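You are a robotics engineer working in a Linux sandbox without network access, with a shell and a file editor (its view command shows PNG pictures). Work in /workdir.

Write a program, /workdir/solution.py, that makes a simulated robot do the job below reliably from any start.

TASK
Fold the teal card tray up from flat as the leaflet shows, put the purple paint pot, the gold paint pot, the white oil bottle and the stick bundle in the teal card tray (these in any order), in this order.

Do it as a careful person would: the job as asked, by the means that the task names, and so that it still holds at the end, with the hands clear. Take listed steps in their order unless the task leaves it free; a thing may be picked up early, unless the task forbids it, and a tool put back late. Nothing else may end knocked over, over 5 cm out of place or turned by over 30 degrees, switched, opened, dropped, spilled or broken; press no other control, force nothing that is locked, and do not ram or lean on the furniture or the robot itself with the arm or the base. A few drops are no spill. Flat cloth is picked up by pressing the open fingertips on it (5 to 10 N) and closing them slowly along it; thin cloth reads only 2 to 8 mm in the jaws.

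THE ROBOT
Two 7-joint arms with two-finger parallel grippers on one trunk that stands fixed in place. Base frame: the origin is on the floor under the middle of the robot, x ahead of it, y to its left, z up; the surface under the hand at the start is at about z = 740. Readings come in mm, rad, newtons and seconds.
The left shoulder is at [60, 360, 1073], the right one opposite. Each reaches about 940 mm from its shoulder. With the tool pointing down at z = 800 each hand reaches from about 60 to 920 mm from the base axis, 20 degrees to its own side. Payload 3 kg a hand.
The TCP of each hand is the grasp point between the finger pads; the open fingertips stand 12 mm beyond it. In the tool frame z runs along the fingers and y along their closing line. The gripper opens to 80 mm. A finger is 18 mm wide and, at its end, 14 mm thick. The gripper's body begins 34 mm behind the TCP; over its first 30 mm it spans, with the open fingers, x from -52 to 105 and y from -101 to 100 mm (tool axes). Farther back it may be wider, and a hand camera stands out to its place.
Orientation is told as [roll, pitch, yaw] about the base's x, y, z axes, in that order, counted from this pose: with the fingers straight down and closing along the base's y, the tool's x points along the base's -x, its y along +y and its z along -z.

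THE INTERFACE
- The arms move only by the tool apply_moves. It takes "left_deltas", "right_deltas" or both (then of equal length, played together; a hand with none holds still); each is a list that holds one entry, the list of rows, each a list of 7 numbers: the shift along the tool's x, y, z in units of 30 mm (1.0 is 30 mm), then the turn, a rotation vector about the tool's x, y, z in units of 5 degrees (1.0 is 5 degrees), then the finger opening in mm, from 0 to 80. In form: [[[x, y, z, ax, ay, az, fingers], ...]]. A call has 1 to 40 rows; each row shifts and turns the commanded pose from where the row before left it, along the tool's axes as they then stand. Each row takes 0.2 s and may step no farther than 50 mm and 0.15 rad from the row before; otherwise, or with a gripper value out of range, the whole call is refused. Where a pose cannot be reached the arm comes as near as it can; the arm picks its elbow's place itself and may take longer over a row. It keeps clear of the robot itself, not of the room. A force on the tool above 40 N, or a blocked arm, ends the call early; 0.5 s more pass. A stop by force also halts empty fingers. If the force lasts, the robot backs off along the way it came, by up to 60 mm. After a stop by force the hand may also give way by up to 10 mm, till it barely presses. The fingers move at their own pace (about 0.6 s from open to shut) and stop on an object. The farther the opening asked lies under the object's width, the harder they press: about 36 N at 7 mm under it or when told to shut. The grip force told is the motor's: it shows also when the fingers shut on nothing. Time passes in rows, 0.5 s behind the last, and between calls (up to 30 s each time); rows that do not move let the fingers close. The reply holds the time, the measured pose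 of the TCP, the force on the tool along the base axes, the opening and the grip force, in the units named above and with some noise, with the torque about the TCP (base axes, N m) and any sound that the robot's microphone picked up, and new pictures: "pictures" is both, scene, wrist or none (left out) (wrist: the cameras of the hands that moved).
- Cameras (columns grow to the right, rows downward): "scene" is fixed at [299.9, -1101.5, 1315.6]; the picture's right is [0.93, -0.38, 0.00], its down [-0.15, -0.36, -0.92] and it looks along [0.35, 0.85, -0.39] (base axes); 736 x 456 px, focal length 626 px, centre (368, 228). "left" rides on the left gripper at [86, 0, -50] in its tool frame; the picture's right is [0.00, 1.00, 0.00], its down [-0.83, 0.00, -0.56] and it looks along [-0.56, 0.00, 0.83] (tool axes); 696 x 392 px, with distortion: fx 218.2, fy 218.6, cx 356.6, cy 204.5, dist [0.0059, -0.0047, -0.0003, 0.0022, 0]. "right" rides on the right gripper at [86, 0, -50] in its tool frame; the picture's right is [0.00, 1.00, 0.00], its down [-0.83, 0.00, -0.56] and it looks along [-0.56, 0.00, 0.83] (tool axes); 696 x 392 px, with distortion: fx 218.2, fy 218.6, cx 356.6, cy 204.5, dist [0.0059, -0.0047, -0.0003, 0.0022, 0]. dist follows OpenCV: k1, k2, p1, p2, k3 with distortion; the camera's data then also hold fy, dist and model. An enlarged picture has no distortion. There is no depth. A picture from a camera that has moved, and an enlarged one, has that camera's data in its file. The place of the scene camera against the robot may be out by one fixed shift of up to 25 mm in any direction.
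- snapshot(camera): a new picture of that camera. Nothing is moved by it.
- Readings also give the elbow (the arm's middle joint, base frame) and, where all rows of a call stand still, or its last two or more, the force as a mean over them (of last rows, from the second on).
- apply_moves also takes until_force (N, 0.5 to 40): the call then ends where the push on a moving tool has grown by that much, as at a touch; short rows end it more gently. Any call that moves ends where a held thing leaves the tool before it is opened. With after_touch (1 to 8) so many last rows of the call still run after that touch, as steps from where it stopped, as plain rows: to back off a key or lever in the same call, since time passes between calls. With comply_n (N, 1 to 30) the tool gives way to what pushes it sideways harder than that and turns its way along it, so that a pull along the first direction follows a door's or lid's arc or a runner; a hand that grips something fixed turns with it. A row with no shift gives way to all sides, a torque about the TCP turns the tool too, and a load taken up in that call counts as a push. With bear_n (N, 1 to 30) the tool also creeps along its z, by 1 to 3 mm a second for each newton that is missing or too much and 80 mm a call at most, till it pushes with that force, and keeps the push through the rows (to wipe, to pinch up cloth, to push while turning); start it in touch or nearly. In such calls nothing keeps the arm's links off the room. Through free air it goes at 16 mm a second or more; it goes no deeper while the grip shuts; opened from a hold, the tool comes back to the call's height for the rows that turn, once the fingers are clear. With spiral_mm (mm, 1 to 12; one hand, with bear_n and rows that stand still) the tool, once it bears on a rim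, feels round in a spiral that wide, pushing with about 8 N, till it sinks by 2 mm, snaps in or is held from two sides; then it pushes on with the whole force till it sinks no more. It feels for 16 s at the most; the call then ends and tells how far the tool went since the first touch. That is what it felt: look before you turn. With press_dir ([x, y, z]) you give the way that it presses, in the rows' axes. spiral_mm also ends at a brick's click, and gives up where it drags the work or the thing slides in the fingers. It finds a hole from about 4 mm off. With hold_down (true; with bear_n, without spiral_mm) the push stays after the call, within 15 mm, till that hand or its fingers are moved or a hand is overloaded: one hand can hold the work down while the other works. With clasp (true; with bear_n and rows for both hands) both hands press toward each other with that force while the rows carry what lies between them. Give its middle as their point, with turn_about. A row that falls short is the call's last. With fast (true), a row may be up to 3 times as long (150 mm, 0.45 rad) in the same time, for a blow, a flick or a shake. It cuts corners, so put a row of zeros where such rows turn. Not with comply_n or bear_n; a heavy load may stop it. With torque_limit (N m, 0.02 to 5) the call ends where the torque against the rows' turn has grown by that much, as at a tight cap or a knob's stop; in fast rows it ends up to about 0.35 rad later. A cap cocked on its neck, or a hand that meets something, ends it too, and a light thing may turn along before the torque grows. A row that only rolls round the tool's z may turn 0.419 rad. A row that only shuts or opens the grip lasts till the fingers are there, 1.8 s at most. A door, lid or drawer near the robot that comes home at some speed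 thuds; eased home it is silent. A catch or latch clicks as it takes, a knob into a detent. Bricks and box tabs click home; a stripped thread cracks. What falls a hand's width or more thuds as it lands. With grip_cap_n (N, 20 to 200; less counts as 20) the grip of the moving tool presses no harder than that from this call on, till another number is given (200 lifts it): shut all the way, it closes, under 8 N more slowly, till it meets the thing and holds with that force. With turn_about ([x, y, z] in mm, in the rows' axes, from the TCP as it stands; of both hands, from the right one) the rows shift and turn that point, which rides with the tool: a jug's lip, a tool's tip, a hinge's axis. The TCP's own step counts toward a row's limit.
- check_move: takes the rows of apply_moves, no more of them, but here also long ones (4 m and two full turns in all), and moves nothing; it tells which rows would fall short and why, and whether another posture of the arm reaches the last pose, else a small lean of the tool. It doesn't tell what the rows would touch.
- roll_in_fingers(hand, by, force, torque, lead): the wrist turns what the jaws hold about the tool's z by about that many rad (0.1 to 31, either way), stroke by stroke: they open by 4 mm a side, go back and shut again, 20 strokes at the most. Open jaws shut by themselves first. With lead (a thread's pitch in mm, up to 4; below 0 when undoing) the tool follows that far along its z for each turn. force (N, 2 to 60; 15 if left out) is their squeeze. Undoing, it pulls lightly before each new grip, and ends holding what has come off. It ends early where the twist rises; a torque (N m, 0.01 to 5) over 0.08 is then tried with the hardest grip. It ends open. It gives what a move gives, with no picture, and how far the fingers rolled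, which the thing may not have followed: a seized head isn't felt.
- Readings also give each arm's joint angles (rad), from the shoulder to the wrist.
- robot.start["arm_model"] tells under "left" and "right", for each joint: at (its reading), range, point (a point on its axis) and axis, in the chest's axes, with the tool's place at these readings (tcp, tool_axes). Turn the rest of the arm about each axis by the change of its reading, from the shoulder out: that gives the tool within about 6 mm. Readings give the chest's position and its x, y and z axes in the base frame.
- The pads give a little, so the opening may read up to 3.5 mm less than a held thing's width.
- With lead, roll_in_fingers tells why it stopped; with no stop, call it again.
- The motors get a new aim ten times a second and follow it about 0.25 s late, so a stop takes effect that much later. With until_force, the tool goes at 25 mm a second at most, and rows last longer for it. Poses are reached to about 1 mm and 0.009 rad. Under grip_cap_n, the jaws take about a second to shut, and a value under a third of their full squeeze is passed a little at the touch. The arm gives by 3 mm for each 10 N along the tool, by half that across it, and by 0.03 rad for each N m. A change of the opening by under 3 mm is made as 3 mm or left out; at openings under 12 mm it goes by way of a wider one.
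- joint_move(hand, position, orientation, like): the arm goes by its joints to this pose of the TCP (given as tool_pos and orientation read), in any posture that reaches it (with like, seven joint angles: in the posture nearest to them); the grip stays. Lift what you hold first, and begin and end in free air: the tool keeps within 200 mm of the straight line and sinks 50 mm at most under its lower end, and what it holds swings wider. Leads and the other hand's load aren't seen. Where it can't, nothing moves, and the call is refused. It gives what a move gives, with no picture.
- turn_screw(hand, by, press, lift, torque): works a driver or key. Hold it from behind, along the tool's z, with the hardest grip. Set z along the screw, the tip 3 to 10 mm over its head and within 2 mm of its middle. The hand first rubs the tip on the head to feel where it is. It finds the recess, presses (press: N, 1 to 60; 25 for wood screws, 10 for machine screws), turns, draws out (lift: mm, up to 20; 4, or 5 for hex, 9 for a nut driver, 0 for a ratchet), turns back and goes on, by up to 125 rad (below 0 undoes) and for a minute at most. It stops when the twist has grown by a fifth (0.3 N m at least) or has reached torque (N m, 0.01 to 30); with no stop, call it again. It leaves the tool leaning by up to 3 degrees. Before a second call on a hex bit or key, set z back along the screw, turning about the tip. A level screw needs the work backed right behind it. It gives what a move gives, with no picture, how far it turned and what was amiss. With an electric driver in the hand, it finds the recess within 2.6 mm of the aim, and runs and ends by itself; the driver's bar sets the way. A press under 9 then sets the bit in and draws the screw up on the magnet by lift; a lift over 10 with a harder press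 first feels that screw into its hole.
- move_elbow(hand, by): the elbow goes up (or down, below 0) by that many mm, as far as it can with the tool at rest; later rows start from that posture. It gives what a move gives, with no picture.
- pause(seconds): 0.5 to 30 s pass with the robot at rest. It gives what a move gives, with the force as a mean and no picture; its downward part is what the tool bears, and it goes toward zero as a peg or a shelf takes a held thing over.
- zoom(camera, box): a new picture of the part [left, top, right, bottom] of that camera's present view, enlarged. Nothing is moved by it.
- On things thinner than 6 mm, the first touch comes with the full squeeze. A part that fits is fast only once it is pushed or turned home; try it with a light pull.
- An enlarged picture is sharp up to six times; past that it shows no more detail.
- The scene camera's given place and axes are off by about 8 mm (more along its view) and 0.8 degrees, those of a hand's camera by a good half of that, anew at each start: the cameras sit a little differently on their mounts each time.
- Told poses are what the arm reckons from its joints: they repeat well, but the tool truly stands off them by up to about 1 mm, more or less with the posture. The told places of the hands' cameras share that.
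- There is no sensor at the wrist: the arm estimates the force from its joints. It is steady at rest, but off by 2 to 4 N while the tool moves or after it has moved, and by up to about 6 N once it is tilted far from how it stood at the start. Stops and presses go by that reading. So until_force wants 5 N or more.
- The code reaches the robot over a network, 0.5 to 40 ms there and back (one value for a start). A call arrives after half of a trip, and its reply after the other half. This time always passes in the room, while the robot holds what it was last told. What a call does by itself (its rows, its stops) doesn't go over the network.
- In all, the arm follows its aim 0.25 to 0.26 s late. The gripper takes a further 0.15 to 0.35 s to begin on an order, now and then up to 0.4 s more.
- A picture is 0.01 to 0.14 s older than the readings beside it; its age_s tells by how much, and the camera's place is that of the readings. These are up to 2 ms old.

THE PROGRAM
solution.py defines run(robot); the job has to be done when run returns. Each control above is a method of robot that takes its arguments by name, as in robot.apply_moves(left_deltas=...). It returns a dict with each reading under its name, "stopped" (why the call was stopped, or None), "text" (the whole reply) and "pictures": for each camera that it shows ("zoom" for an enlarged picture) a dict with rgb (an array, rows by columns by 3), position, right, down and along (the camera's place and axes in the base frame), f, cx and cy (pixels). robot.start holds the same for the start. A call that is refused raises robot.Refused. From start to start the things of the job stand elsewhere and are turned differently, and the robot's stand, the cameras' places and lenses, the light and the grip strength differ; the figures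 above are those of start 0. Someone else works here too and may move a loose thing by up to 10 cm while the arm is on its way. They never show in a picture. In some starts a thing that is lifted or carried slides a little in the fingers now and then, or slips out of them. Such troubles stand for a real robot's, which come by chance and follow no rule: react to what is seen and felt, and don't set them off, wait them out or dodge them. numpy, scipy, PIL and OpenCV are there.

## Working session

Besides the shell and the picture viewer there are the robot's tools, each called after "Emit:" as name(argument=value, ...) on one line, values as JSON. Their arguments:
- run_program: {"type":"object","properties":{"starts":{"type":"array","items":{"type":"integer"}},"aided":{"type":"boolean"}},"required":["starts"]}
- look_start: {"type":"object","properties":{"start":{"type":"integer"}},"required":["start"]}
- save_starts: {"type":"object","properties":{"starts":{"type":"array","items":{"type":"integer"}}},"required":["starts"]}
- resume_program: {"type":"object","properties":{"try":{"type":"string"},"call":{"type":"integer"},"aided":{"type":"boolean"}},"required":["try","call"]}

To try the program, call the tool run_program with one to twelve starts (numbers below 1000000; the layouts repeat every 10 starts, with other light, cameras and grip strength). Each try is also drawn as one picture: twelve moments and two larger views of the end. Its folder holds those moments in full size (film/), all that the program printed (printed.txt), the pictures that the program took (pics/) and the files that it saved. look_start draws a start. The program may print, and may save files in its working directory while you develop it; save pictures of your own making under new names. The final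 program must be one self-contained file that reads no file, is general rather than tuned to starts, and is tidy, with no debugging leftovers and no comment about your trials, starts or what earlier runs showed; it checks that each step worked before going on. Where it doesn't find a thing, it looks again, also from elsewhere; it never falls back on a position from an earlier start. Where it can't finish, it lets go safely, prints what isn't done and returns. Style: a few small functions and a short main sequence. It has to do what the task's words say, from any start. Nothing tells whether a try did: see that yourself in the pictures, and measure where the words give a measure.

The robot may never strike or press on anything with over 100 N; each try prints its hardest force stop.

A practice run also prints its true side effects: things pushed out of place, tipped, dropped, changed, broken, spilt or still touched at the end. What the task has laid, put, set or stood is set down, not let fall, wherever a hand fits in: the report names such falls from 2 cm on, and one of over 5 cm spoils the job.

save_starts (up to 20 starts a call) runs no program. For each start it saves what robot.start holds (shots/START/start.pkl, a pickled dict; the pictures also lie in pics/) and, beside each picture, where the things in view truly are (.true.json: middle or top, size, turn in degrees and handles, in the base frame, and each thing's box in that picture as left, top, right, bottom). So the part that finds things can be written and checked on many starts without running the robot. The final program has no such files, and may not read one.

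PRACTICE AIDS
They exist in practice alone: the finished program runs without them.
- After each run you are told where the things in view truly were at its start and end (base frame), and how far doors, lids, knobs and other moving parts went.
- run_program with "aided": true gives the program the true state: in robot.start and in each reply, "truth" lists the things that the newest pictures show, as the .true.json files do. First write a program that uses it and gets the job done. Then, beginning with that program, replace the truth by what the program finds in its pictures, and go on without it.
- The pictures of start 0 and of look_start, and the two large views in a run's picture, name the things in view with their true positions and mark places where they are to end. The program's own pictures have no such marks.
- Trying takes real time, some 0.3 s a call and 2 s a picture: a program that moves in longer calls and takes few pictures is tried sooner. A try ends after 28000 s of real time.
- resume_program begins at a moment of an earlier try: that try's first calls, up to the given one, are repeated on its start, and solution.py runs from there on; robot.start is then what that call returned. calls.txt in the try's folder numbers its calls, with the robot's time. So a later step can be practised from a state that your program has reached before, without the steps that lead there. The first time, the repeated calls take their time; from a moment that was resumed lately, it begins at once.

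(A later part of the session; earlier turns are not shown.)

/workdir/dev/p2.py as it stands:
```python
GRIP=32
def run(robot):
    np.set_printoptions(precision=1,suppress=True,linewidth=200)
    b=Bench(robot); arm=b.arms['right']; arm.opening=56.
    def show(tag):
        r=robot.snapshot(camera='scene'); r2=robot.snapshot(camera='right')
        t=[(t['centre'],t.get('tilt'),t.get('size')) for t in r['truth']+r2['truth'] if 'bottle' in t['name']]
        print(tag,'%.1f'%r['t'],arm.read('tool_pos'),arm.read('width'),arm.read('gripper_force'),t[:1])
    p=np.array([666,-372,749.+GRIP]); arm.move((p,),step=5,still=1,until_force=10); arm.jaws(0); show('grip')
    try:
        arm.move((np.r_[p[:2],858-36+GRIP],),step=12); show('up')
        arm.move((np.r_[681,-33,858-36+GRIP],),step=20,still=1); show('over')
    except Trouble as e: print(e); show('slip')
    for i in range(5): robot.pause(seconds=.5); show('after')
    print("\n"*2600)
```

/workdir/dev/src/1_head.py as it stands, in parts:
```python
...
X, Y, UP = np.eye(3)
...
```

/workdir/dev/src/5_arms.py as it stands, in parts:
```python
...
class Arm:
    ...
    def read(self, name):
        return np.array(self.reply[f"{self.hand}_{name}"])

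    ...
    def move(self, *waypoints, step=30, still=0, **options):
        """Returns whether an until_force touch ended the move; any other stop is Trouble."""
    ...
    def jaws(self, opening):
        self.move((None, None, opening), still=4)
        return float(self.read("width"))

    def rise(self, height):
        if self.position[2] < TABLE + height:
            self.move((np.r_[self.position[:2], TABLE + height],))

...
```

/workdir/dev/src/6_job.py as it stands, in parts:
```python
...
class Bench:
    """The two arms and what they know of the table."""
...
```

Emit:
resume_program(try="runs/037_start223", call=464, aided=true)

```text
start 223: the program crashed; ended at 818 s after 4 calls; force stops 0; side effects: sk oil is still touched; picture: runs/039_start223/film.png
truly, at the start (base frame, mm): teal card tray middle [766.0, 4.0, 741.0], turned -89.0 degrees; purple paint pot middle [684.0, 316.0, 771.0], turned -106.0 degrees; teal card tray inside top [770.0, 4.0, 743.0], turned -89.0 degrees; gold paint pot middle [790.0, 285.0, 771.0], turned -106.0 degrees; white oil bottle middle [666.0, -372.0, 781.0], turned -82.0 degrees; stick bundle middle [800.0, -353.0, 759.0], turned 8.0 degrees; pot board middle [732.0, 302.0, 744.0], turned -106.0 degrees; teal card tray left front ear middle [676.0, 124.0, 741.0], turned to 0.0 degrees (shut 90.0, open 0.0); teal card tray left inner wall middle [762.0, 188.0, 741.0], turned to 0.0 degrees (shut 90.0, open 0.0); teal card tray left wall top middle [762.0, 159.0, 741.0], turned to 0.0 degrees (shut 90.0, open 0.0); teal card tray left outer wall middle [763.0, 129.0, 741.0], turned to 0.0 degrees (shut 90.0, open 0.0); teal card tray right front ear middle [682.0, -120.0, 741.0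], turned to 0.0 degrees (shut 90.0, open 0.0); teal card tray left back ear middle [850.0, 128.0, 741.0], turned to 0.0 degrees (shut 90.0, open 0.0); teal card tray front wall middle [678.0, 2.0, 741.0], turned to 0.0 degrees (shut 90.0, open 0.0); sundries board middle [750.0, -360.0, 744.0], turned -82.0 degrees
truly, at the end (base frame, mm): teal card tray middle [643.0, -33.0, 741.0], turned 90.0 degrees; purple paint pot middle [613.0, -71.0, 765.0], turned -106.0 degrees; teal card tray inside top [639.0, -33.0, 743.0], turned 90.0 degrees; gold paint pot middle [612.0, 3.0, 765.0], turned -106.0 degrees; white oil bottle middle [666.0, -372.0, 781.0], turned -82.0 degrees; stick bundle middle [650.0, -33.0, 753.0], turned 90.0 degrees; sundries board middle [750.0, -360.0, 744.0], turned -82.0 degrees; teal card tray left wall top middle [643.0, -128.0, 794.0], turned to 93.5 degrees (shut 90.0, open 0.0); teal card tray left front ear middle [678.0, -128.0, 767.0], turned to 89.5 degrees (shut 90.0, open 0.0); teal card tray left inner wall middle [643.0, -124.0, 768.0], turned to 85.7 degrees (shut 90.0, open 0.0); pot board middle [732.0, 302.0, 744.0], turned -106.0 degrees; teal card tray right wall top middle [643.0, 62.0, 794.0], turned to 93.2 degrees (shut 90.0, open 0.0); teal card tray front wall middle [704.0, -33.0, 768.0], turned to 90.1 degrees (shut 90.0, open 0.0); teal card tray back wall middle [582.0, -33.0, 768.0], turned to 90.5 degrees (shut 90.0, open 0.0); teal card tray right outer wall middle [643.0, 66.0, 768.0], turned to 89.5 degrees (shut 90.0, open 0.0)
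truly, parts that move: teal card tray left front ear turns from 90 (shut) to 0 (open) degrees: 0 at the start, 0 to 89.5 on the way, 89.5 at the end; teal card tray left inner wall turns from 90 (shut) to 0 (open) degrees: 0 at the start, 0 to 85.7 on the way, 85.7 at the end; teal card tray left wall top turns from 90 (shut) to 0 (open) degrees: 0 at the start, 0 to 93.5 on the way, 93.5 at the end; teal card tray left outer wall turns from 90 (shut) to 0 (open) degrees: 0 at the start, 0 to 89.5 on the way, 89.5 at the end; teal card tray right front ear turns from 90 (shut) to 0 (open) degrees: 0 at the start, 0 to 0 on the way, 0 at the end; teal card tray left back ear turns from 90 (shut) to 0 (open) degrees: 0 at the start, 0 to 0 on the way, 0 at the end; teal card tray front wall turns from 90 (shut) to 0 (open) degrees: 0 at the start, 0 to 90.1 on the way, 90.1 at the end; teal card tray right wall top turns from 90 (shut) to 0 (open) degrees: 93.2 at the start, 93.2 to 93.2 on the way, 93.2 at the end
Traceback (most recent call last):
  File "solution.py", line 1023, in run
    p=np.array([666,-372,749.+GRIP]); arm.move((p,),step=5,still=1,until_force=10); arm.jaws(0); show('grip')
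                                                                                                 ~~~~^^^^^^^^
  File "solution.py", line 1022, in show
    print(tag,'%.1f'%r['t'],arm.read('tool_pos'),arm.read('width'),arm.read('gripper_force'),t[:1])
                     ~^^^^^
KeyError: 't'
```

```bash
cd /workdir/dev; ./pr; sed -i 's/^GRIP=36/GRIP=32/' p2.py; ./mk2 p2.py
```

```text
Traceback (most recent call last):
  File "solution.py", line 1023, in run
    p=np.([666,-372,749.+GRIP]); arm.move((p,),step=5,still=1,until_force=10); arm.jaws(0); show('grip')
                                                                                                 ~~~~^^^^^^^^
  File "solution.py", line 1022, in show
    print(tag,'%.1f'%r['t'],arm.read('tool_pos'),arm.read('width'),arm.read('gripper_force'),t[:1])
                     ~^^^^^
KeyError: 't'
```

Emit:
resume_program(try="runs/037_start223", call=464, aided=true)

```text
start 223: the program crashed; ended at 819 s after 4 calls; force stops 0; side effects: sk oil is still touched; picture: runs/040_start223/film.png
truly, at the start (base frame, mm): teal card tray middle [766.0, 4.0, 741.0], turned -89.0 degrees; purple paint pot middle [684.0, 316.0, 771.0], turned -106.0 degrees; teal card tray inside top [770.0, 4.0, 743.0], turned -89.0 degrees; gold paint pot middle [790.0, 285.0, 771.0], turned -106.0 degrees; white oil bottle middle [666.0, -372.0, 781.0], turned -82.0 degrees; stick bundle middle [800.0, -353.0, 759.0], turned 8.0 degrees; pot board middle [732.0, 302.0, 744.0], turned -106.0 degrees; teal card tray left front ear middle [676.0, 124.0, 741.0], turned to 0.0 degrees (shut 90.0, open 0.0); teal card tray left inner wall middle [762.0, 188.0, 741.0], turned to 0.0 degrees (shut 90.0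, open 0.0); teal card tray left wall top middle [762.0, 159.0, 741.0], turned to 0.0 degrees (shut 90.0, open 0.0); teal card tray left outer wall middle [763.0, 129.0, 741.0], turned to 0.0 degrees (shut 90.0, open 0.0); teal card tray right front ear middle [682.0, -120.0, 741.0], turned to 0.0 degrees (shut 90.0, open 0.0); teal card tray left back ear middle [850.0, 128.0, 741.0], turned to 0.0 degrees (shut 90.0, open 0.0); teal card tray front wall middle [678.0, 2.0, 741.0], turned to 0.0 degrees (shut 90.0, open 0.0); sundries board middle [750.0, -360.0, 744.0], turned -82.0 degrees
truly, at the end (base frame, mm): teal card tray middle [643.0, -33.0, 741.0], turned 90.0 degrees; purple paint pot middle [613.0, -71.0, 765.0], turned -106.0 degrees; teal card tray inside top [639.0, -33.0, 743.0], turned 90.0 degrees; gold paint pot middle [612.0, 3.0, 765.0], turned -106.0 degrees; white oil bottle middle [666.0, -373.0, 781.0], turned -82.0 degrees; stick bundle middle [650.0, -33.0, 753.0], turned 90.0 degrees; sundries board middle [750.0, -360.0, 744.0], turned -82.0 degrees; teal card tray left front ear middle [678.0, -128.0, 767.0], turned to 89.5 degrees (shut 90.0, open 0.0); teal card tray left wall top middle [643.0, -128.0, 794.0], turned to 93.5 degrees (shut 90.0, open 0.0); teal card tray left inner wall middle [643.0, -124.0, 768.0], turned to 85.7 degrees (shut 90.0, open 0.0); pot board middle [732.0, 302.0, 744.0], turned -106.0 degrees; teal card tray right wall top middle [643.0, 62.0, 794.0], turned to 93.2 degrees (shut 90.0, open 0.0); teal card tray front wall middle [704.0, -33.0, 768.0], turned to 90.1 degrees (shut 90.0, open 0.0); teal card tray back wall middle [582.0, -33.0, 768.0], turned to 90.5 degrees (shut 90.0, open 0.0);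 teal card tray right outer wall middle [643.0, 66.0, 768.0], turned to 89.5 degrees (shut 90.0, open 0.0)
truly, parts that move: teal card tray left front ear turns from 90 (shut) to 0 (open) degrees: 0 at the start, 0 to 89.5 on the way, 89.5 at the end; teal card tray left inner wall turns from 90 (shut) to 0 (open) degrees: 0 at the start, 0 to 85.7 on the way, 85.7 at the end; teal card tray left wall top turns from 90 (shut) to 0 (open) degrees: 0 at the start, 0 to 93.5 on the way, 93.5 at the end; teal card tray left outer wall turns from 90 (shut) to 0 (open) degrees: 0 at the start, 0 to 89.5 on the way, 89.5 at the end; teal card tray right front ear turns from 90 (shut) to 0 (open) degrees: 0 at the start, 0 to 0 on the way, 0 at the end; teal card tray left back ear turns from 90 (shut) to 0 (open) degrees: 0 at the start, 0 to 0 on the way, 0 at the end; teal card tray front wall turns from 90 (shut) to 0 (open) degrees: 0 at the start, 0 to 90.1 on the way, 90.1 at the end; teal card tray right wall top turns from 90 (shut) to 0 (open) degrees: 93.2 at the start, 93.2 to 93.2 on the way, 93.2 at the end
Traceback (most recent call last):
  File "solution.py", line 1023, in run
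    p=np.array([666,-372,749.+GRIP]); arm.move((p,),step=5,still=1,until_force=10); arm.jaws(0); show('grip')
                                                                                                 ~~~~^^^^^^^^
  File "solution.py", line 1022, in show
    print(tag,'%.1f'%r['t'],arm.read('tool_pos'),arm.read('width'),arm.read('gripper_force'),t[:1])
                     ~^^^^^
KeyError: 't'
```

```bash
cd /workdir/dev; ./pr
```

```text
Traceback (most recent call last):
  File "solution.py", line 1023, in run
    p=np.([666,-372,749.+GRIP]); arm.move((p,),step=5,still=1,until_force=10); arm.jaws(0); show('grip')
                                                                                                 ~~~~^^^^^^^^
  File "solution.py", line 1022, in show
    print(tag,'%.1f'%r['t'],arm.read('tool_pos'),arm.read('width'),arm.read('gripper_force'),t[:1])
                     ~^^^^^
KeyError: 't'
```

```bash
cd /workdir/dev; sed -i "s/'%.1f'%r\['t'\],//; s/^GRIP=32/GRIP=36/" p2.py; ./mk2 p2.py
```

```text
(no output)
```

Emit:
resume_program(try="runs/037_start223", call=464, aided=true)

```text
start 223: the program ran to its end; ended at 830 s after 25 calls; force stops 0; side effects: sk oil is still touched; picture: runs/041_start223/film.png
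truly, at the start (base frame, mm): teal card tray middle [766.0, 4.0, 741.0], turned -89.0 degrees; purple paint pot middle [684.0, 316.0, 771.0], turned -106.0 degrees; teal card tray inside top [770.0, 4.0, 743.0], turned -89.0 degrees; gold paint pot middle [790.0, 285.0, 771.0], turned -106.0 degrees; white oil bottle middle [666.0, -372.0, 781.0], turned -82.0 degrees; stick bundle middle [800.0, -353.0, 759.0], turned 8.0 degrees; pot board middle [732.0, 302.0, 744.0], turned -106.0 degrees; teal card tray left front ear middle [676.0, 124.0, 741.0], turned to 0.0 degrees (shut 90.0, open 0.0); teal card tray left inner wall middle [762.0, 188.0, 741.0], turned to 0.0 degrees (shut 90.0, open 0.0); teal card tray left wall top middle [762.0, 159.0, 741.0], turned to 0.0 degrees (shut 90.0, open 0.0); teal card tray left outer wall middle [763.0, 129.0, 741.0], turned to 0.0 degrees (shut 90.0, open 0.0); teal card tray right front ear middle [682.0, -120.0, 741.0], turned to 0.0 degrees (shut 90.0, open 0.0); teal card tray left back ear middle [850.0, 128.0, 741.0], turned to 0.0 degrees (shut 90.0, open 0.0); teal card tray front wall middle [678.0, 2.0, 741.0], turned to 0.0 degrees (shut 90.0, open 0.0); sundries board middle [750.0, -360.0, 744.0], turned -82.0 degrees
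truly, at the end (base frame, mm): teal card tray middle [643.0, -33.0, 741.0], turned 90.0 degrees; purple paint pot middle [613.0, -71.0, 765.0], turned -106.0 degrees; teal card tray inside top [639.0, -33.0, 743.0], turned 90.0 degrees; gold paint pot middle [612.0, 3.0, 765.0], turned -106.0 degrees; white oil bottle middle [682.0, -34.0, 853.0], turned -82.0 degrees; stick bundle middle [650.0, -33.0, 753.0], turned 90.0 degrees; teal card tray front wall middle [704.0, -33.0, 768.0], turned to 90.1 degrees (shut 90.0, open 0.0); teal card tray left wall top middle [643.0, -128.0, 794.0], turned to 93.5 degrees (shut 90.0, open 0.0); teal card tray right wall top middle [643.0, 62.0, 794.0], turned to 93.2 degrees (shut 90.0, open 0.0); teal card tray left front ear middle [678.0, -128.0, 767.0], turned to 89.5 degrees (shut 90.0, open 0.0); teal card tray left inner wall middle [643.0, -124.0, 768.0], turned to 85.7 degrees (shut 90.0, open 0.0); teal card tray back wall middle [582.0, -33.0, 768.0], turned to 90.5 degrees (shut 90.0, open 0.0); teal card tray right inner wall middle [643.0, 58.0, 768.0], turned to 86.0 degrees (shut 90.0, open 0.0); teal card tray left outer wall middle [643.0, -131.0, 768.0], turned to 89.5 degrees (shut 90.0, open 0.0); teal card tray right outer wall middle [643.0, 66.0, 768.0], turned to 89.5 degrees (shut 90.0, open 0.0); teal card tray left back ear middle [609.0, -128.0, 767.0], turned to 89.5 degrees (shut 90.0, open 0.0)
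truly, parts that move: teal card tray left front ear turns from 90 (shut) to 0 (open) degrees: 0 at the start, 0 to 89.5 on the way, 89.5 at the end; teal card tray left inner wall turns from 90 (shut) to 0 (open) degrees: 0 at the start, 0 to 85.7 on the way, 85.7 at the end; teal card tray left wall top turns from 90 (shut) to 0 (open) degrees: 0 at the start, 0 to 93.5 on the way, 93.5 at the end; teal card tray left outer wall turns from 90 (shut) to 0 (open) degrees: 0 at the start, 0 to 89.5 on the way, 89.5 at the end; teal card tray right front ear turns from 90 (shut) to 0 (open) degrees: 0 at the start, 0 to 0 on the way, 0 at the end; teal card tray left back ear turns from 90 (shut) to 0 (open) degrees: 0 at the start, 0 to 89.5 on the way, 89.5 at the end; teal card tray front wall turns from 90 (shut) to 0 (open) degrees: 0 at the start, 0 to 90.1 on the way, 90.1 at the end; teal card tray right wall top turns from 90 (shut) to 0 (open) degrees: 93.2 at the start, 93.2 to 93.2 on the way, 93.2 at the end
```

```bash
cd /workdir/dev; ./pr
```

```text
grip [ 665.4 -371.9  786. ] 29.1 34.4 [([666.0, -372.0, 781.0], 0, [32.0, 32.0, 64.0])]
up [ 665.6 -372.2  857.6] 29.1 34.0 [([666.0, -372.0, 853.0], 0, [32.0, 32.0, 64.0])]
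over [680.6 -34.4 858.5] 29.1 34.4 [([682.0, -34.0, 854.0], 0, [32.0, 32.0, 64.0])]
after [680.6 -34.4 858.5] 29.1 34.4 [([682.0, -34.0, 853.0], 0, [32.0, 32.0, 64.0])]
after [680.6 -34.4 858.5] 29.1 34.4 [([682.0, -34.0, 853.0], 0, [32.0, 32.0, 64.0])]
after [680.6 -34.4 858.5] 29.1 34.4 [([682.0, -34.0, 853.0], 0, [32.0, 32.0, 64.0])]
after [680.6 -34.4 858.5] 29.1 34.4 [([682.0, -34.0, 853.0], 0, [32.0, 32.0, 64.0])]
after [680.6 -34.4 858.5] 29.1 34.4 [([682.0, -34.0, 853.0], 0, [32.0, 32.0, 64.0])]
```

```bash
cd /workdir/dev; cat > p2.py <<'E'
def run(robot):
    np.set_printoptions(precision=1,suppress=True,linewidth=200)
    b=Bench(robot); arm=b.arms['right']; arm.opening=56.
    def where():
        r=robot.snapshot(camera='right')
        t=[t for t in r['truth'] if 'bottle' in t['name']]
        return (np.array(t[0]['centre']),t[0].get('tilt',90)) if t else (None,None)
    for i in range(75):
        G=(36,32,48)[i%3]
        c,tilt=where()
        if c is None or tilt>5 or abs(c[2]-781)>3: print('lost',c,tilt); break
        p=np.r_[c[:2],749.+G]; arm.move((np.r_[c[:2],830],None,56)); arm.move((p,),step=8,still=1); w=arm.jaws(0)
        try:
            arm.move((p+40*UP,),step=12)
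            arm.move((np.r_[800,-353,p[2]+40],),(np.r_[700,-367,p[2]+40],),(np.r_[800,-353,p[2]+40],),(np.r_[720,-364,p[2]+40],),step=20,still=1)
            c,tilt=where(); d=c-arm.read('tool_pos')+[0,0,G-32]
            print(i,G,w,arm.read('width'),d,tilt,'SLIDE' if abs(d[2])>1.6 or tilt>2 else '')
            arm.move((np.r_[720,-364,p[2]-d[2]+.5],),step=6,still=1)
        except Trouble as e: print(i,G,'SLIP',str(e)[22:50],arm.read('tool_pos'))
        arm.jaws(56); arm.rise(120)
    print("\n"*2600)
E
./mk2 p2.py
```

```text
(no output)
```

Emit:
resume_program(try="runs/037_start223", call=464, aided=true)

```text
start 223: the program crashed; ended at 1246 s after 264 calls; force stops 1, the hardest at 40 N; side effects: sk oil is still touched; picture: runs/042_start223/film.png
truly, at the start (base frame, mm): teal card tray middle [766.0, 4.0, 741.0], turned -89.0 degrees; purple paint pot middle [684.0, 316.0, 771.0], turned -106.0 degrees; teal card tray inside top [770.0, 4.0, 743.0], turned -89.0 degrees; gold paint pot middle [790.0, 285.0, 771.0], turned -106.0 degrees; white oil bottle middle [666.0, -372.0, 781.0], turned -82.0 degrees; stick bundle middle [800.0, -353.0, 759.0], turned 8.0 degrees; pot board middle [732.0, 302.0, 744.0], turned -106.0 degrees; teal card tray left front ear middle [676.0, 124.0, 741.0], turned to 0.0 degrees (shut 90.0, open 0.0); teal card tray left inner wall middle [762.0, 188.0, 741.0], turned to 0.0 degrees (shut 90.0, open 0.0); teal card tray left wall top middle [762.0, 159.0, 741.0], turned to 0.0 degrees (shut 90.0, open 0.0); teal card tray left outer wall middle [763.0, 129.0, 741.0], turned to 0.0 degrees (shut 90.0, open 0.0); teal card tray right front ear middle [682.0, -120.0, 741.0], turned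 to 0.0 degrees (shut 90.0, open 0.0); teal card tray left back ear middle [850.0, 128.0, 741.0], turned to 0.0 degrees (shut 90.0, open 0.0); teal card tray front wall middle [678.0, 2.0, 741.0], turned to 0.0 degrees (shut 90.0, open 0.0); sundries board middle [750.0, -360.0, 744.0], turned -82.0 degrees
truly, at the end (base frame, mm): teal card tray middle [643.0, -33.0, 741.0], turned 90.0 degrees; purple paint pot middle [613.0, -71.0, 765.0], turned -106.0 degrees; teal card tray inside top [639.0, -33.0, 743.0], turned 90.0 degrees; gold paint pot middle [612.0, 3.0, 765.0], turned -106.0 degrees; white oil bottle middle [722.0, -365.0, 781.0], turned -81.0 degrees; stick bundle middle [650.0, -33.0, 753.0], turned 90.0 degrees; sundries board middle [751.0, -360.0, 744.0], turned -82.0 degrees; teal card tray left front ear middle [678.0, -128.0, 767.0], turned to 89.5 degrees (shut 90.0, open 0.0); teal card tray left outer wall middle [643.0, -131.0, 768.0], turned to 89.5 degrees (shut 90.0, open 0.0); teal card tray left wall top middle [643.0, -128.0, 794.0], turned to 93.5 degrees (shut 90.0, open 0.0); teal card tray left inner wall middle [643.0, -124.0, 768.0], turned to 85.7 degrees (shut 90.0, open 0.0); pot board middle [732.0, 302.0, 744.0], turned -106.0 degrees; teal card tray front wall middle [704.0, -33.0, 768.0], turned to 90.1 degrees (shut 90.0, open 0.0); teal card tray right wall top middle [643.0, 62.0, 794.0], turned to 93.2 degrees (shut 90.0, open 0.0); teal card tray right outer wall middle [643.0, 66.0, 768.0], turned to 89.5 degrees (shut 90.0, open 0.0); stick pot middle [1000.0, -585.0, 804.0], turned 0.0 degrees
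truly, parts that move: teal card tray left front ear turns from 90 (shut) to 0 (open) degrees: 0 at the start, 0 to 89.5 on the way, 89.5 at the end; teal card tray left inner wall turns from 90 (shut) to 0 (open) degrees: 0 at the start, 0 to 85.7 on the way, 85.7 at the end; teal card tray left wall top turns from 90 (shut) to 0 (open) degrees: 0 at the start, 0 to 93.5 on the way, 93.5 at the end; teal card tray left outer wall turns from 90 (shut) to 0 (open) degrees: 0 at the start, 0 to 89.5 on the way, 89.5 at the end; teal card tray right front ear turns from 90 (shut) to 0 (open) degrees: 0 at the start, 0 to 0 on the way, 0 at the end; teal card tray left back ear turns from 90 (shut) to 0 (open) degrees: 0 at the start, 0 to 0 on the way, 0 at the end; teal card tray front wall turns from 90 (shut) to 0 (open) degrees: 0 at the start, 0 to 90.1 on the way, 90.1 at the end; teal card tray right wall top turns from 90 (shut) to 0 (open) degrees: 93.2 at the start, 93.2 to 93.2 on the way, 93.2 at the end
0 36 29.1 29.1 [0.3 0.  0. ] 0 
1 32 29.4 29.4 [ 0.5  0.4 -0.4] 0 
2 48 17.0 17.0 [-0.4 -0.1 -3.1] 0 SLIDE
3 36 29.1 28.8 [ 0.6 -0.2 -5.4] 0 SLIDE
4 32 29.4 29.4 [ 0.3  0.1 -0.3] 0 
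5 48 17.0 17.0 [ 0.  -0.5 -3.5] 0 SLIDE
6 36 29.1 29.1 [ 0.4  0.5 -0.7] 0 
7 32 29.4 29.4 [-0.8  0.2 -0.6] 0 
8 48 17.0 17.0 [-1.1 -0.4 -3.2] 0 SLIDE
9 36 29.1 29.1 [ 0.3 -0.2 -0.6] 0 
10 32 29.4 29.4 [ 0.3 -0.1  0.2] 0 
11 48 17.0 17.0 [-1.1  0.5 -3.4] 0 SLIDE
12 36 29.1 29.1 [-1.1 -0.4  0.7] 0 
13 32 29.4 29.4 [-0.2 -0.5  0.6] 0 
14 48 17.0 17.0 [-1.4  0.2 -3.7] 0 SLIDE
15 36 29.1 29.1 [-1.2  0.   0.5] 0 
16 32 29.4 29.4 [-2.9 -0.3  0.8] 0 
17 48 17.0 17.0 [-3.6 -0.1 -3.9] 0 SLIDE
18 36 29.1 29.1 [-1.9 -0.5 -3.7] 0 SLIDE
19 32 29.4 29.4 [-2.5  0.6  1. ] 0 
20 48 17.0 17.0 [-3.   0.1 -4. ] 0 SLIDE
21 36 29.1 29.1 [-2.1  0.   1.4] 0 
22 32 29.4 29.4 [-3.2  0.6  0.8] 0 
23 48 17.0 17.0 [-4.7 -0.1 -3.8] 0 SLIDE
24 36 29.1 29.1 [-3.6  0.4  0.4] 0 
25 32 29.4 29.4 [-4.3  0.4  1. ] 0 
Traceback (most recent call last):
  File "solution.py", line 1026, in run
    p=np.r_[c[:2],749.+G]; arm.move((np.r_[c[:2],830],None,56)); arm.move((p,),step=8,still=1); w=arm.jaws(0)
                                                                                                  ~~~~~~~~^^^
  File "solution.py", line 512, in jaws
    self.move((None, None, opening), still=4)
    ~~~~~~~~~^^^^^^^^^^^^^^^^^^^^^^^^^^^^^^^^
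  File "solution.py", line 491, in move
    raise Trouble(f"the {self.hand} hand stopped: {stopped or 'out of reach'}")
<run_path>.Trouble: the right hand stopped: stopped in row 1 (right hand): the force on the tool passed its limit at 40 N (the readings are from after the stop); the commanded pose is now the measured one
```

```bash
cd /workdir/dev; ./pr | head -6; ./pr | grep "SLI\|lost"; ./pr | wc -l
```

```text
0 36 29.1 29.1 [0.3 0.  0. ] 0 
1 32 29.4 29.4 [ 0.5  0.4 -0.4] 0 
2 48 17.0 17.0 [-0.4 -0.1 -3.1] 0 SLIDE
3 36 29.1 28.8 [ 0.6 -0.2 -5.4] 0 SLIDE
4 32 29.4 29.4 [ 0.3  0.1 -0.3] 0 
5 48 17.0 17.0 [ 0.  -0.5 -3.5] 0 SLIDE
2 48 17.0 17.0 [-0.4 -0.1 -3.1] 0 SLIDE
3 36 29.1 28.8 [ 0.6 -0.2 -5.4] 0 SLIDE
5 48 17.0 17.0 [ 0.  -0.5 -3.5] 0 SLIDE
8 48 17.0 17.0 [-1.1 -0.4 -3.2] 0 SLIDE
11 48 17.0 17.0 [-1.1  0.5 -3.4] 0 SLIDE
14 48 17.0 17.0 [-1.4  0.2 -3.7] 0 SLIDE
17 48 17.0 17.0 [-3.6 -0.1 -3.9] 0 SLIDE
18 36 29.1 29.1 [-1.9 -0.5 -3.7] 0 SLIDE
20 48 17.0 17.0 [-3.   0.1 -4. ] 0 SLIDE
23 48 17.0 17.0 [-4.7 -0.1 -3.8] 0 SLIDE
40
```

```bash
cd /workdir/runs; awk '$1>455 && $1<492' 037_start2054/joints.txt | cut -c1-62; ../dev/pr 037_start2054 | grep "^t4\|click" | cut -c1-150; echo; awk '($1>455 && $1<468)||($1>535 && $1<567)' 037_start2021/joints.txt | cut -c1-62; ../dev/pr 037_start2021 | grep "^t[45]\|click\|^cal" | cut -c1-150
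```

```text
457.2 come_down<roll_end l [584 171 821] [ 11  25   7 125  -7 
462.7 roll_end<close_end l [583  45 813] [ 20  33  10 113 -10 
469.1 roll_end<close_end l [583  31 774] [ 22  39   9 110 -11 
471.4 seat_tabs<roll_end l [583  38 774] [ 22  38   9 111 -11 
474.0 seat_tabs<roll_end l [584  38 773] [ 28  40   4 106 -16 
475.7 seat_tabs<roll_end l [584  38 773] [ 22  38   9 110 -11 
477.7 jaws<seat_tabs l [583  37 770] [ 22  39   9 110 -11  30 
478.6 rise<seat_tabs l [583  38 830] [ 21  31  10 112  -9  36 
480.2 seat_tabs<roll_end l [583  23 815] [ 22  34  10 110 -10 
484.3 seat_tabs<roll_end l [583  22 798] [ 22  36   9 110 -10 
485.8 seat_tabs<roll_end l [581  38 843] [ 20  29  11 114  -8 
487.7 jaws<withdraw l [581  36 844] [ 20  29  11 114  -8  35  
489.4 shift<withdraw l [579  32 886] [ 19  25  13 114  -5  39 
t442 [584.9 -56.8  -0.8] 81 83 89 91 92 92 0 44 0 10 fit 0.009 err [ 1.9  0.2 -0.8]  true 82 82 91 93 93 92 1 48 0 0 el 324 -345
   t474  heard: click, click
   t587  heard: click, click

457.0 roll_end<close_end l [583  96 813] [ 20  29   5 119  -5 
463.6 roll_end<close_end l [583  80 774] [ 22  35   4 116  -6 
465.5 jaws<withdraw l [583  80 774] [ 22  35   4 116  -6  28  
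467.0 shift<withdraw l [583  81 823] [ 22  29   5 117  -5  33 
467.9 rise<withdraw l [583  81 880] [ 21  22   6 118  -4  39  
535.1 come_down<roll_end l [582 149 834] [ 15  24   6 124  -5 
540.6 roll_end<close_end l [583  95 812] [ 20  30   6 118  -6 
547.0 roll_end<close_end l [583  81 774] [ 21  35   5 116  -7 
549.3 seat_tabs<roll_end l [583  88 773] [ 21  35   5 116  -7 
551.8 seat_tabs<roll_end l [583  88 773] [ 29  36   0 112 -13 
553.5 seat_tabs<roll_end l [583  88 772] [ 21  35   5 116  -7 
555.4 jaws<seat_tabs l [583  87 770] [ 21  36   5 116  -7  27 
556.3 rise<seat_tabs l [582  87 829] [ 20  28   6 118  -5  33 
557.8 seat_tabs<roll_end l [583  73 815] [ 21  31   6 116  -6 
562.0 seat_tabs<roll_end l [583  72 797] [ 22  33   6 115  -6 
563.4 seat_tabs<roll_end l [581  87 842] [ 18  26   8 119  -4 
565.3 jaws<withdraw l [581  88 845] [ 19  26   7 119  -4  33  
t5 [742.4 -53.9   4.5] -2 -4 0 0 0 0 0 0 0 0 fit 0.005 err [-2.6  0.1  0.5]  true 0 0 0 0 0 -99 0 0 0 0 el 347 -346
cal [ 0.   5.4 -2.4 -0.2 -0.3  0.2  0.7  3.7 -3.4  0.1  0.1  0.2] station [583.3  -7.5   0. ] err [-0.   0.2  0.6]  true 0 0 0 0 0 0 0 0 0 0
t56 [610.  -15.4  -2. ] 0 -2 0 0 0 0 0 0 0 0 fit 0.002 err [ 1.   0.6 -0. ]  true 0 0 0 0 0 0 0 0 0 0 el 362 -364
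t437 [585.2  -6.8   0. ] 82 85 89 90 92 91 -2 44 4 8 fit 0.010 err [ 1.2 -0.8  0. ]  true 83 82 91 94 92 92 1 48 0 0 el 333 -336
t479 [585.6  -8.6  -0.7] 80 86 89 90 92 91 -2 49 4 90 fit 0.010 err [ 2.6 -0.6 -0.7]  true 83 83 91 88 92 89 1 52 0 82 el 333 -336
t521 [586.   -7.7  -1. ] 80 86 89 90 92 91 -2 49 4 93 fit 0.010 err [ 2.  -0.7 -1. ]  true 83 83 91 89 92 89 0 52 0 85 el 333 -336
   t552  heard: click, click
t580 [587.3  30.4  -7.7] 85 93 88 90 84 91 -1 89 4 166 fit 0.007 err [ 2.3 -0.6 -0.7]  true 88 90 91 90 84 90 0 90 2 179 el 333 -336
   t666  heard: click, click
```

```bash
cd /workdir/dev; ls; ls src; wc -l src/*; cat mk2; cat src/1_head.py src/2_tray.py
```

```text
dbg.py
e1.py
e10.py
e11.py
e12.py
e13.py
e2.py
e3.py
e4.py
e5.py
e6.py
e7.py
e8.py
e9.py
k1.py
k2.py
kin.py
lib.py
mk
mk2
mont
p1.py
p2.py
pr
resume_load.py
sm
src
src_026
src_032
st.py
t0.py
t1.py
t10.py
t11.py
t12.py
t13.py
t2.py
t3.py
t4.py
t5.py
t6.py
t7.py
t8.py
t9.py
x1.py
1_head.py
2_tray.py
3_see.py
4_items.py
5_arms.py
6_job.py
7_load.py
8_run.py
   43 src/1_head.py
   73 src/2_tray.py
  205 src/3_see.py
   97 src/4_items.py
  114 src/5_arms.py
  326 src/6_job.py
  147 src/7_load.py
    9 src/8_run.py
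 1014 total
#!/bin/bash
cd /workdir/dev; cat src/*.py "$@" > ../solution.py; python3 -m py_compile ../solution.py
"""Fold the roll-end card tray up from its flat blank, then load it.

The blank is slid to the table's edge so that a finger can get under its flaps. One hand
holds it while the other over-bends each crease, as card springs back. After every step a
model of the tray is fitted to the hand cameras' pictures to tell where it is and how far
each crease is folded. Lengths are in mm and angles in degrees.
"""
import contextlib
import itertools
from dataclasses import dataclass
from typing import Callable

import cv2
import numpy as np
from scipy.spatial.transform import Rotation

TABLE = 740.0
X, Y, UP = np.eye(3)
SIDE = {"left": 1, "right": -1}
NEAR, FAR = -1, 1

# The blank: half sizes between creases, then the panels' lengths.
CARD, HALF_WIDTH, HALF_LENGTH, EAR_CREASE = 3.0, 61.5, 98.0, 94.5
WALL, OUTER, TOP, INNER = 52.6, 53.0, 7.0, 52.2
EAR = [(2, 0), (50.5, 0), (48.5, 33.5), (35, 58), (6, 58), (2, 54)]


class Trouble(Exception):
    """A step went wrong; it may be tried again after a new look."""


class GiveUp(Exception):
    """A step could not be done."""


def rot(axis, degrees):
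    return Rotation.from_rotvec(axis * degrees, degrees=True).as_matrix()


def heading(degrees):
    return np.array([np.cos(np.radians(degrees)), np.sin(np.radians(degrees))])


# ---------------------------------------------------------------- the tray

class Tray:
    """Place and crease angles of the tray. Its axes run across (away from the robot), along
    (to the left) and up. Creases are named (kind, across side, along side)."""

    CREASES = ([("wall", a, 0) for a in (-1, 1)]
               + [("ear", a, s) for a in (-1, 1) for s in (-1, 1)]
               + [(kind, 0, s) for kind in ("end", "roll") for s in (-1, 1)])

    def __init__(self, centre, yaw, angles=None):
        self.centre, self.yaw = np.array(centre[:2], float), yaw
        self.angles = dict.fromkeys(self.CREASES, 0.0) | (angles or {})
        self.axes = rot(UP, yaw)

    def at(self, across, along, up):
        return np.r_[self.centre, TABLE] + self.axes @ [across, along, up]

    def local(self, point):
        return (point - self.at(0, 0, 0)) @ self.axes

    def moved(self, centre, yaw):
        return Tray(centre, yaw, self.angles)

    def folded(self, angles):
        return Tray(self.centre, self.yaw, self.angles | angles)

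    def reversed(self):
        return Tray(self.centre, self.yaw, {(k, -a, -s): v for (k, a, s), v in self.angles.items()})

    def closed(self, s):
        return self.angles["end", 0, s] > 78 and self.angles["roll", 0, s] > 160

    def numbers(self):
        return np.r_[self.centre, self.yaw, [self.angles[c] for c in self.CREASES]]

    @classmethod
    def of(cls, numbers):
        return cls(numbers[:2], numbers[2], dict(zip(cls.CREASES, numbers[3:])))

    def panels(self):
        """(origin, two axes, outline, bare top edges) of every panel, in the tray's axes."""
        def box(length, half, far_half):
            return [(0, -half), (length, -far_half), (length, far_half), (0, half)]

        middle = CARD / 2 * UP
        yield middle - HALF_WIDTH * X, X, Y, box(2 * HALF_WIDTH, HALF_LENGTH, HALF_LENGTH), []
        for a in (-1, 1):
            cos, sin = heading(self.angles["wall", a, 0])
            crease, rise, inward = middle + a * HALF_WIDTH * X, a * cos * X + sin * UP, cos * UP - a * sin * X
            yield crease, rise, Y, box(WALL, EAR_CREASE, EAR_CREASE), [1] if sin > 0.7 else []
            for s in (-1, 1):
                bare = sin > 0.7 and self.angles["roll", 0, s] < 60
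                out = heading(self.angles["ear", a, s]) @ [s * Y, inward]
                yield crease + s * EAR_CREASE * Y, rise, out, EAR, [1, 2] if bare else []
        for s in (-1, 1):
            crease, angle = middle + s * HALF_LENGTH * Y, self.angles["end", 0, s]
            for length, *halves in ((OUTER, 61.5, 61.5), (TOP, 61.5, 57.5), (INNER, 57.5, 54.5)):
                out = heading(angle) @ [s * Y, UP]
                yield crease, out, X, box(length, *halves), []
                crease, angle = crease + length * out, angle + self.angles["roll", 0, s] / 2

    def surfaces(self):
        """The teal faces and the bare cut edges that show from above, as polygons."""
        faces, edges, base = [], [], self.at(0, 0, 0)
        for origin, u, v, outline, bare in self.panels():
            sheet, lift = origin + np.array(outline) @ [u, v], CARD / 2 * np.cross(u, v)
            front, back = (base + (sheet + d) @ self.axes.T for d in (lift, -lift))
            faces += [front, back]
            edges += [np.array([front[i], front[i + 1], back[i + 1], back[i]]) for i in bare]
        return faces, edges
```

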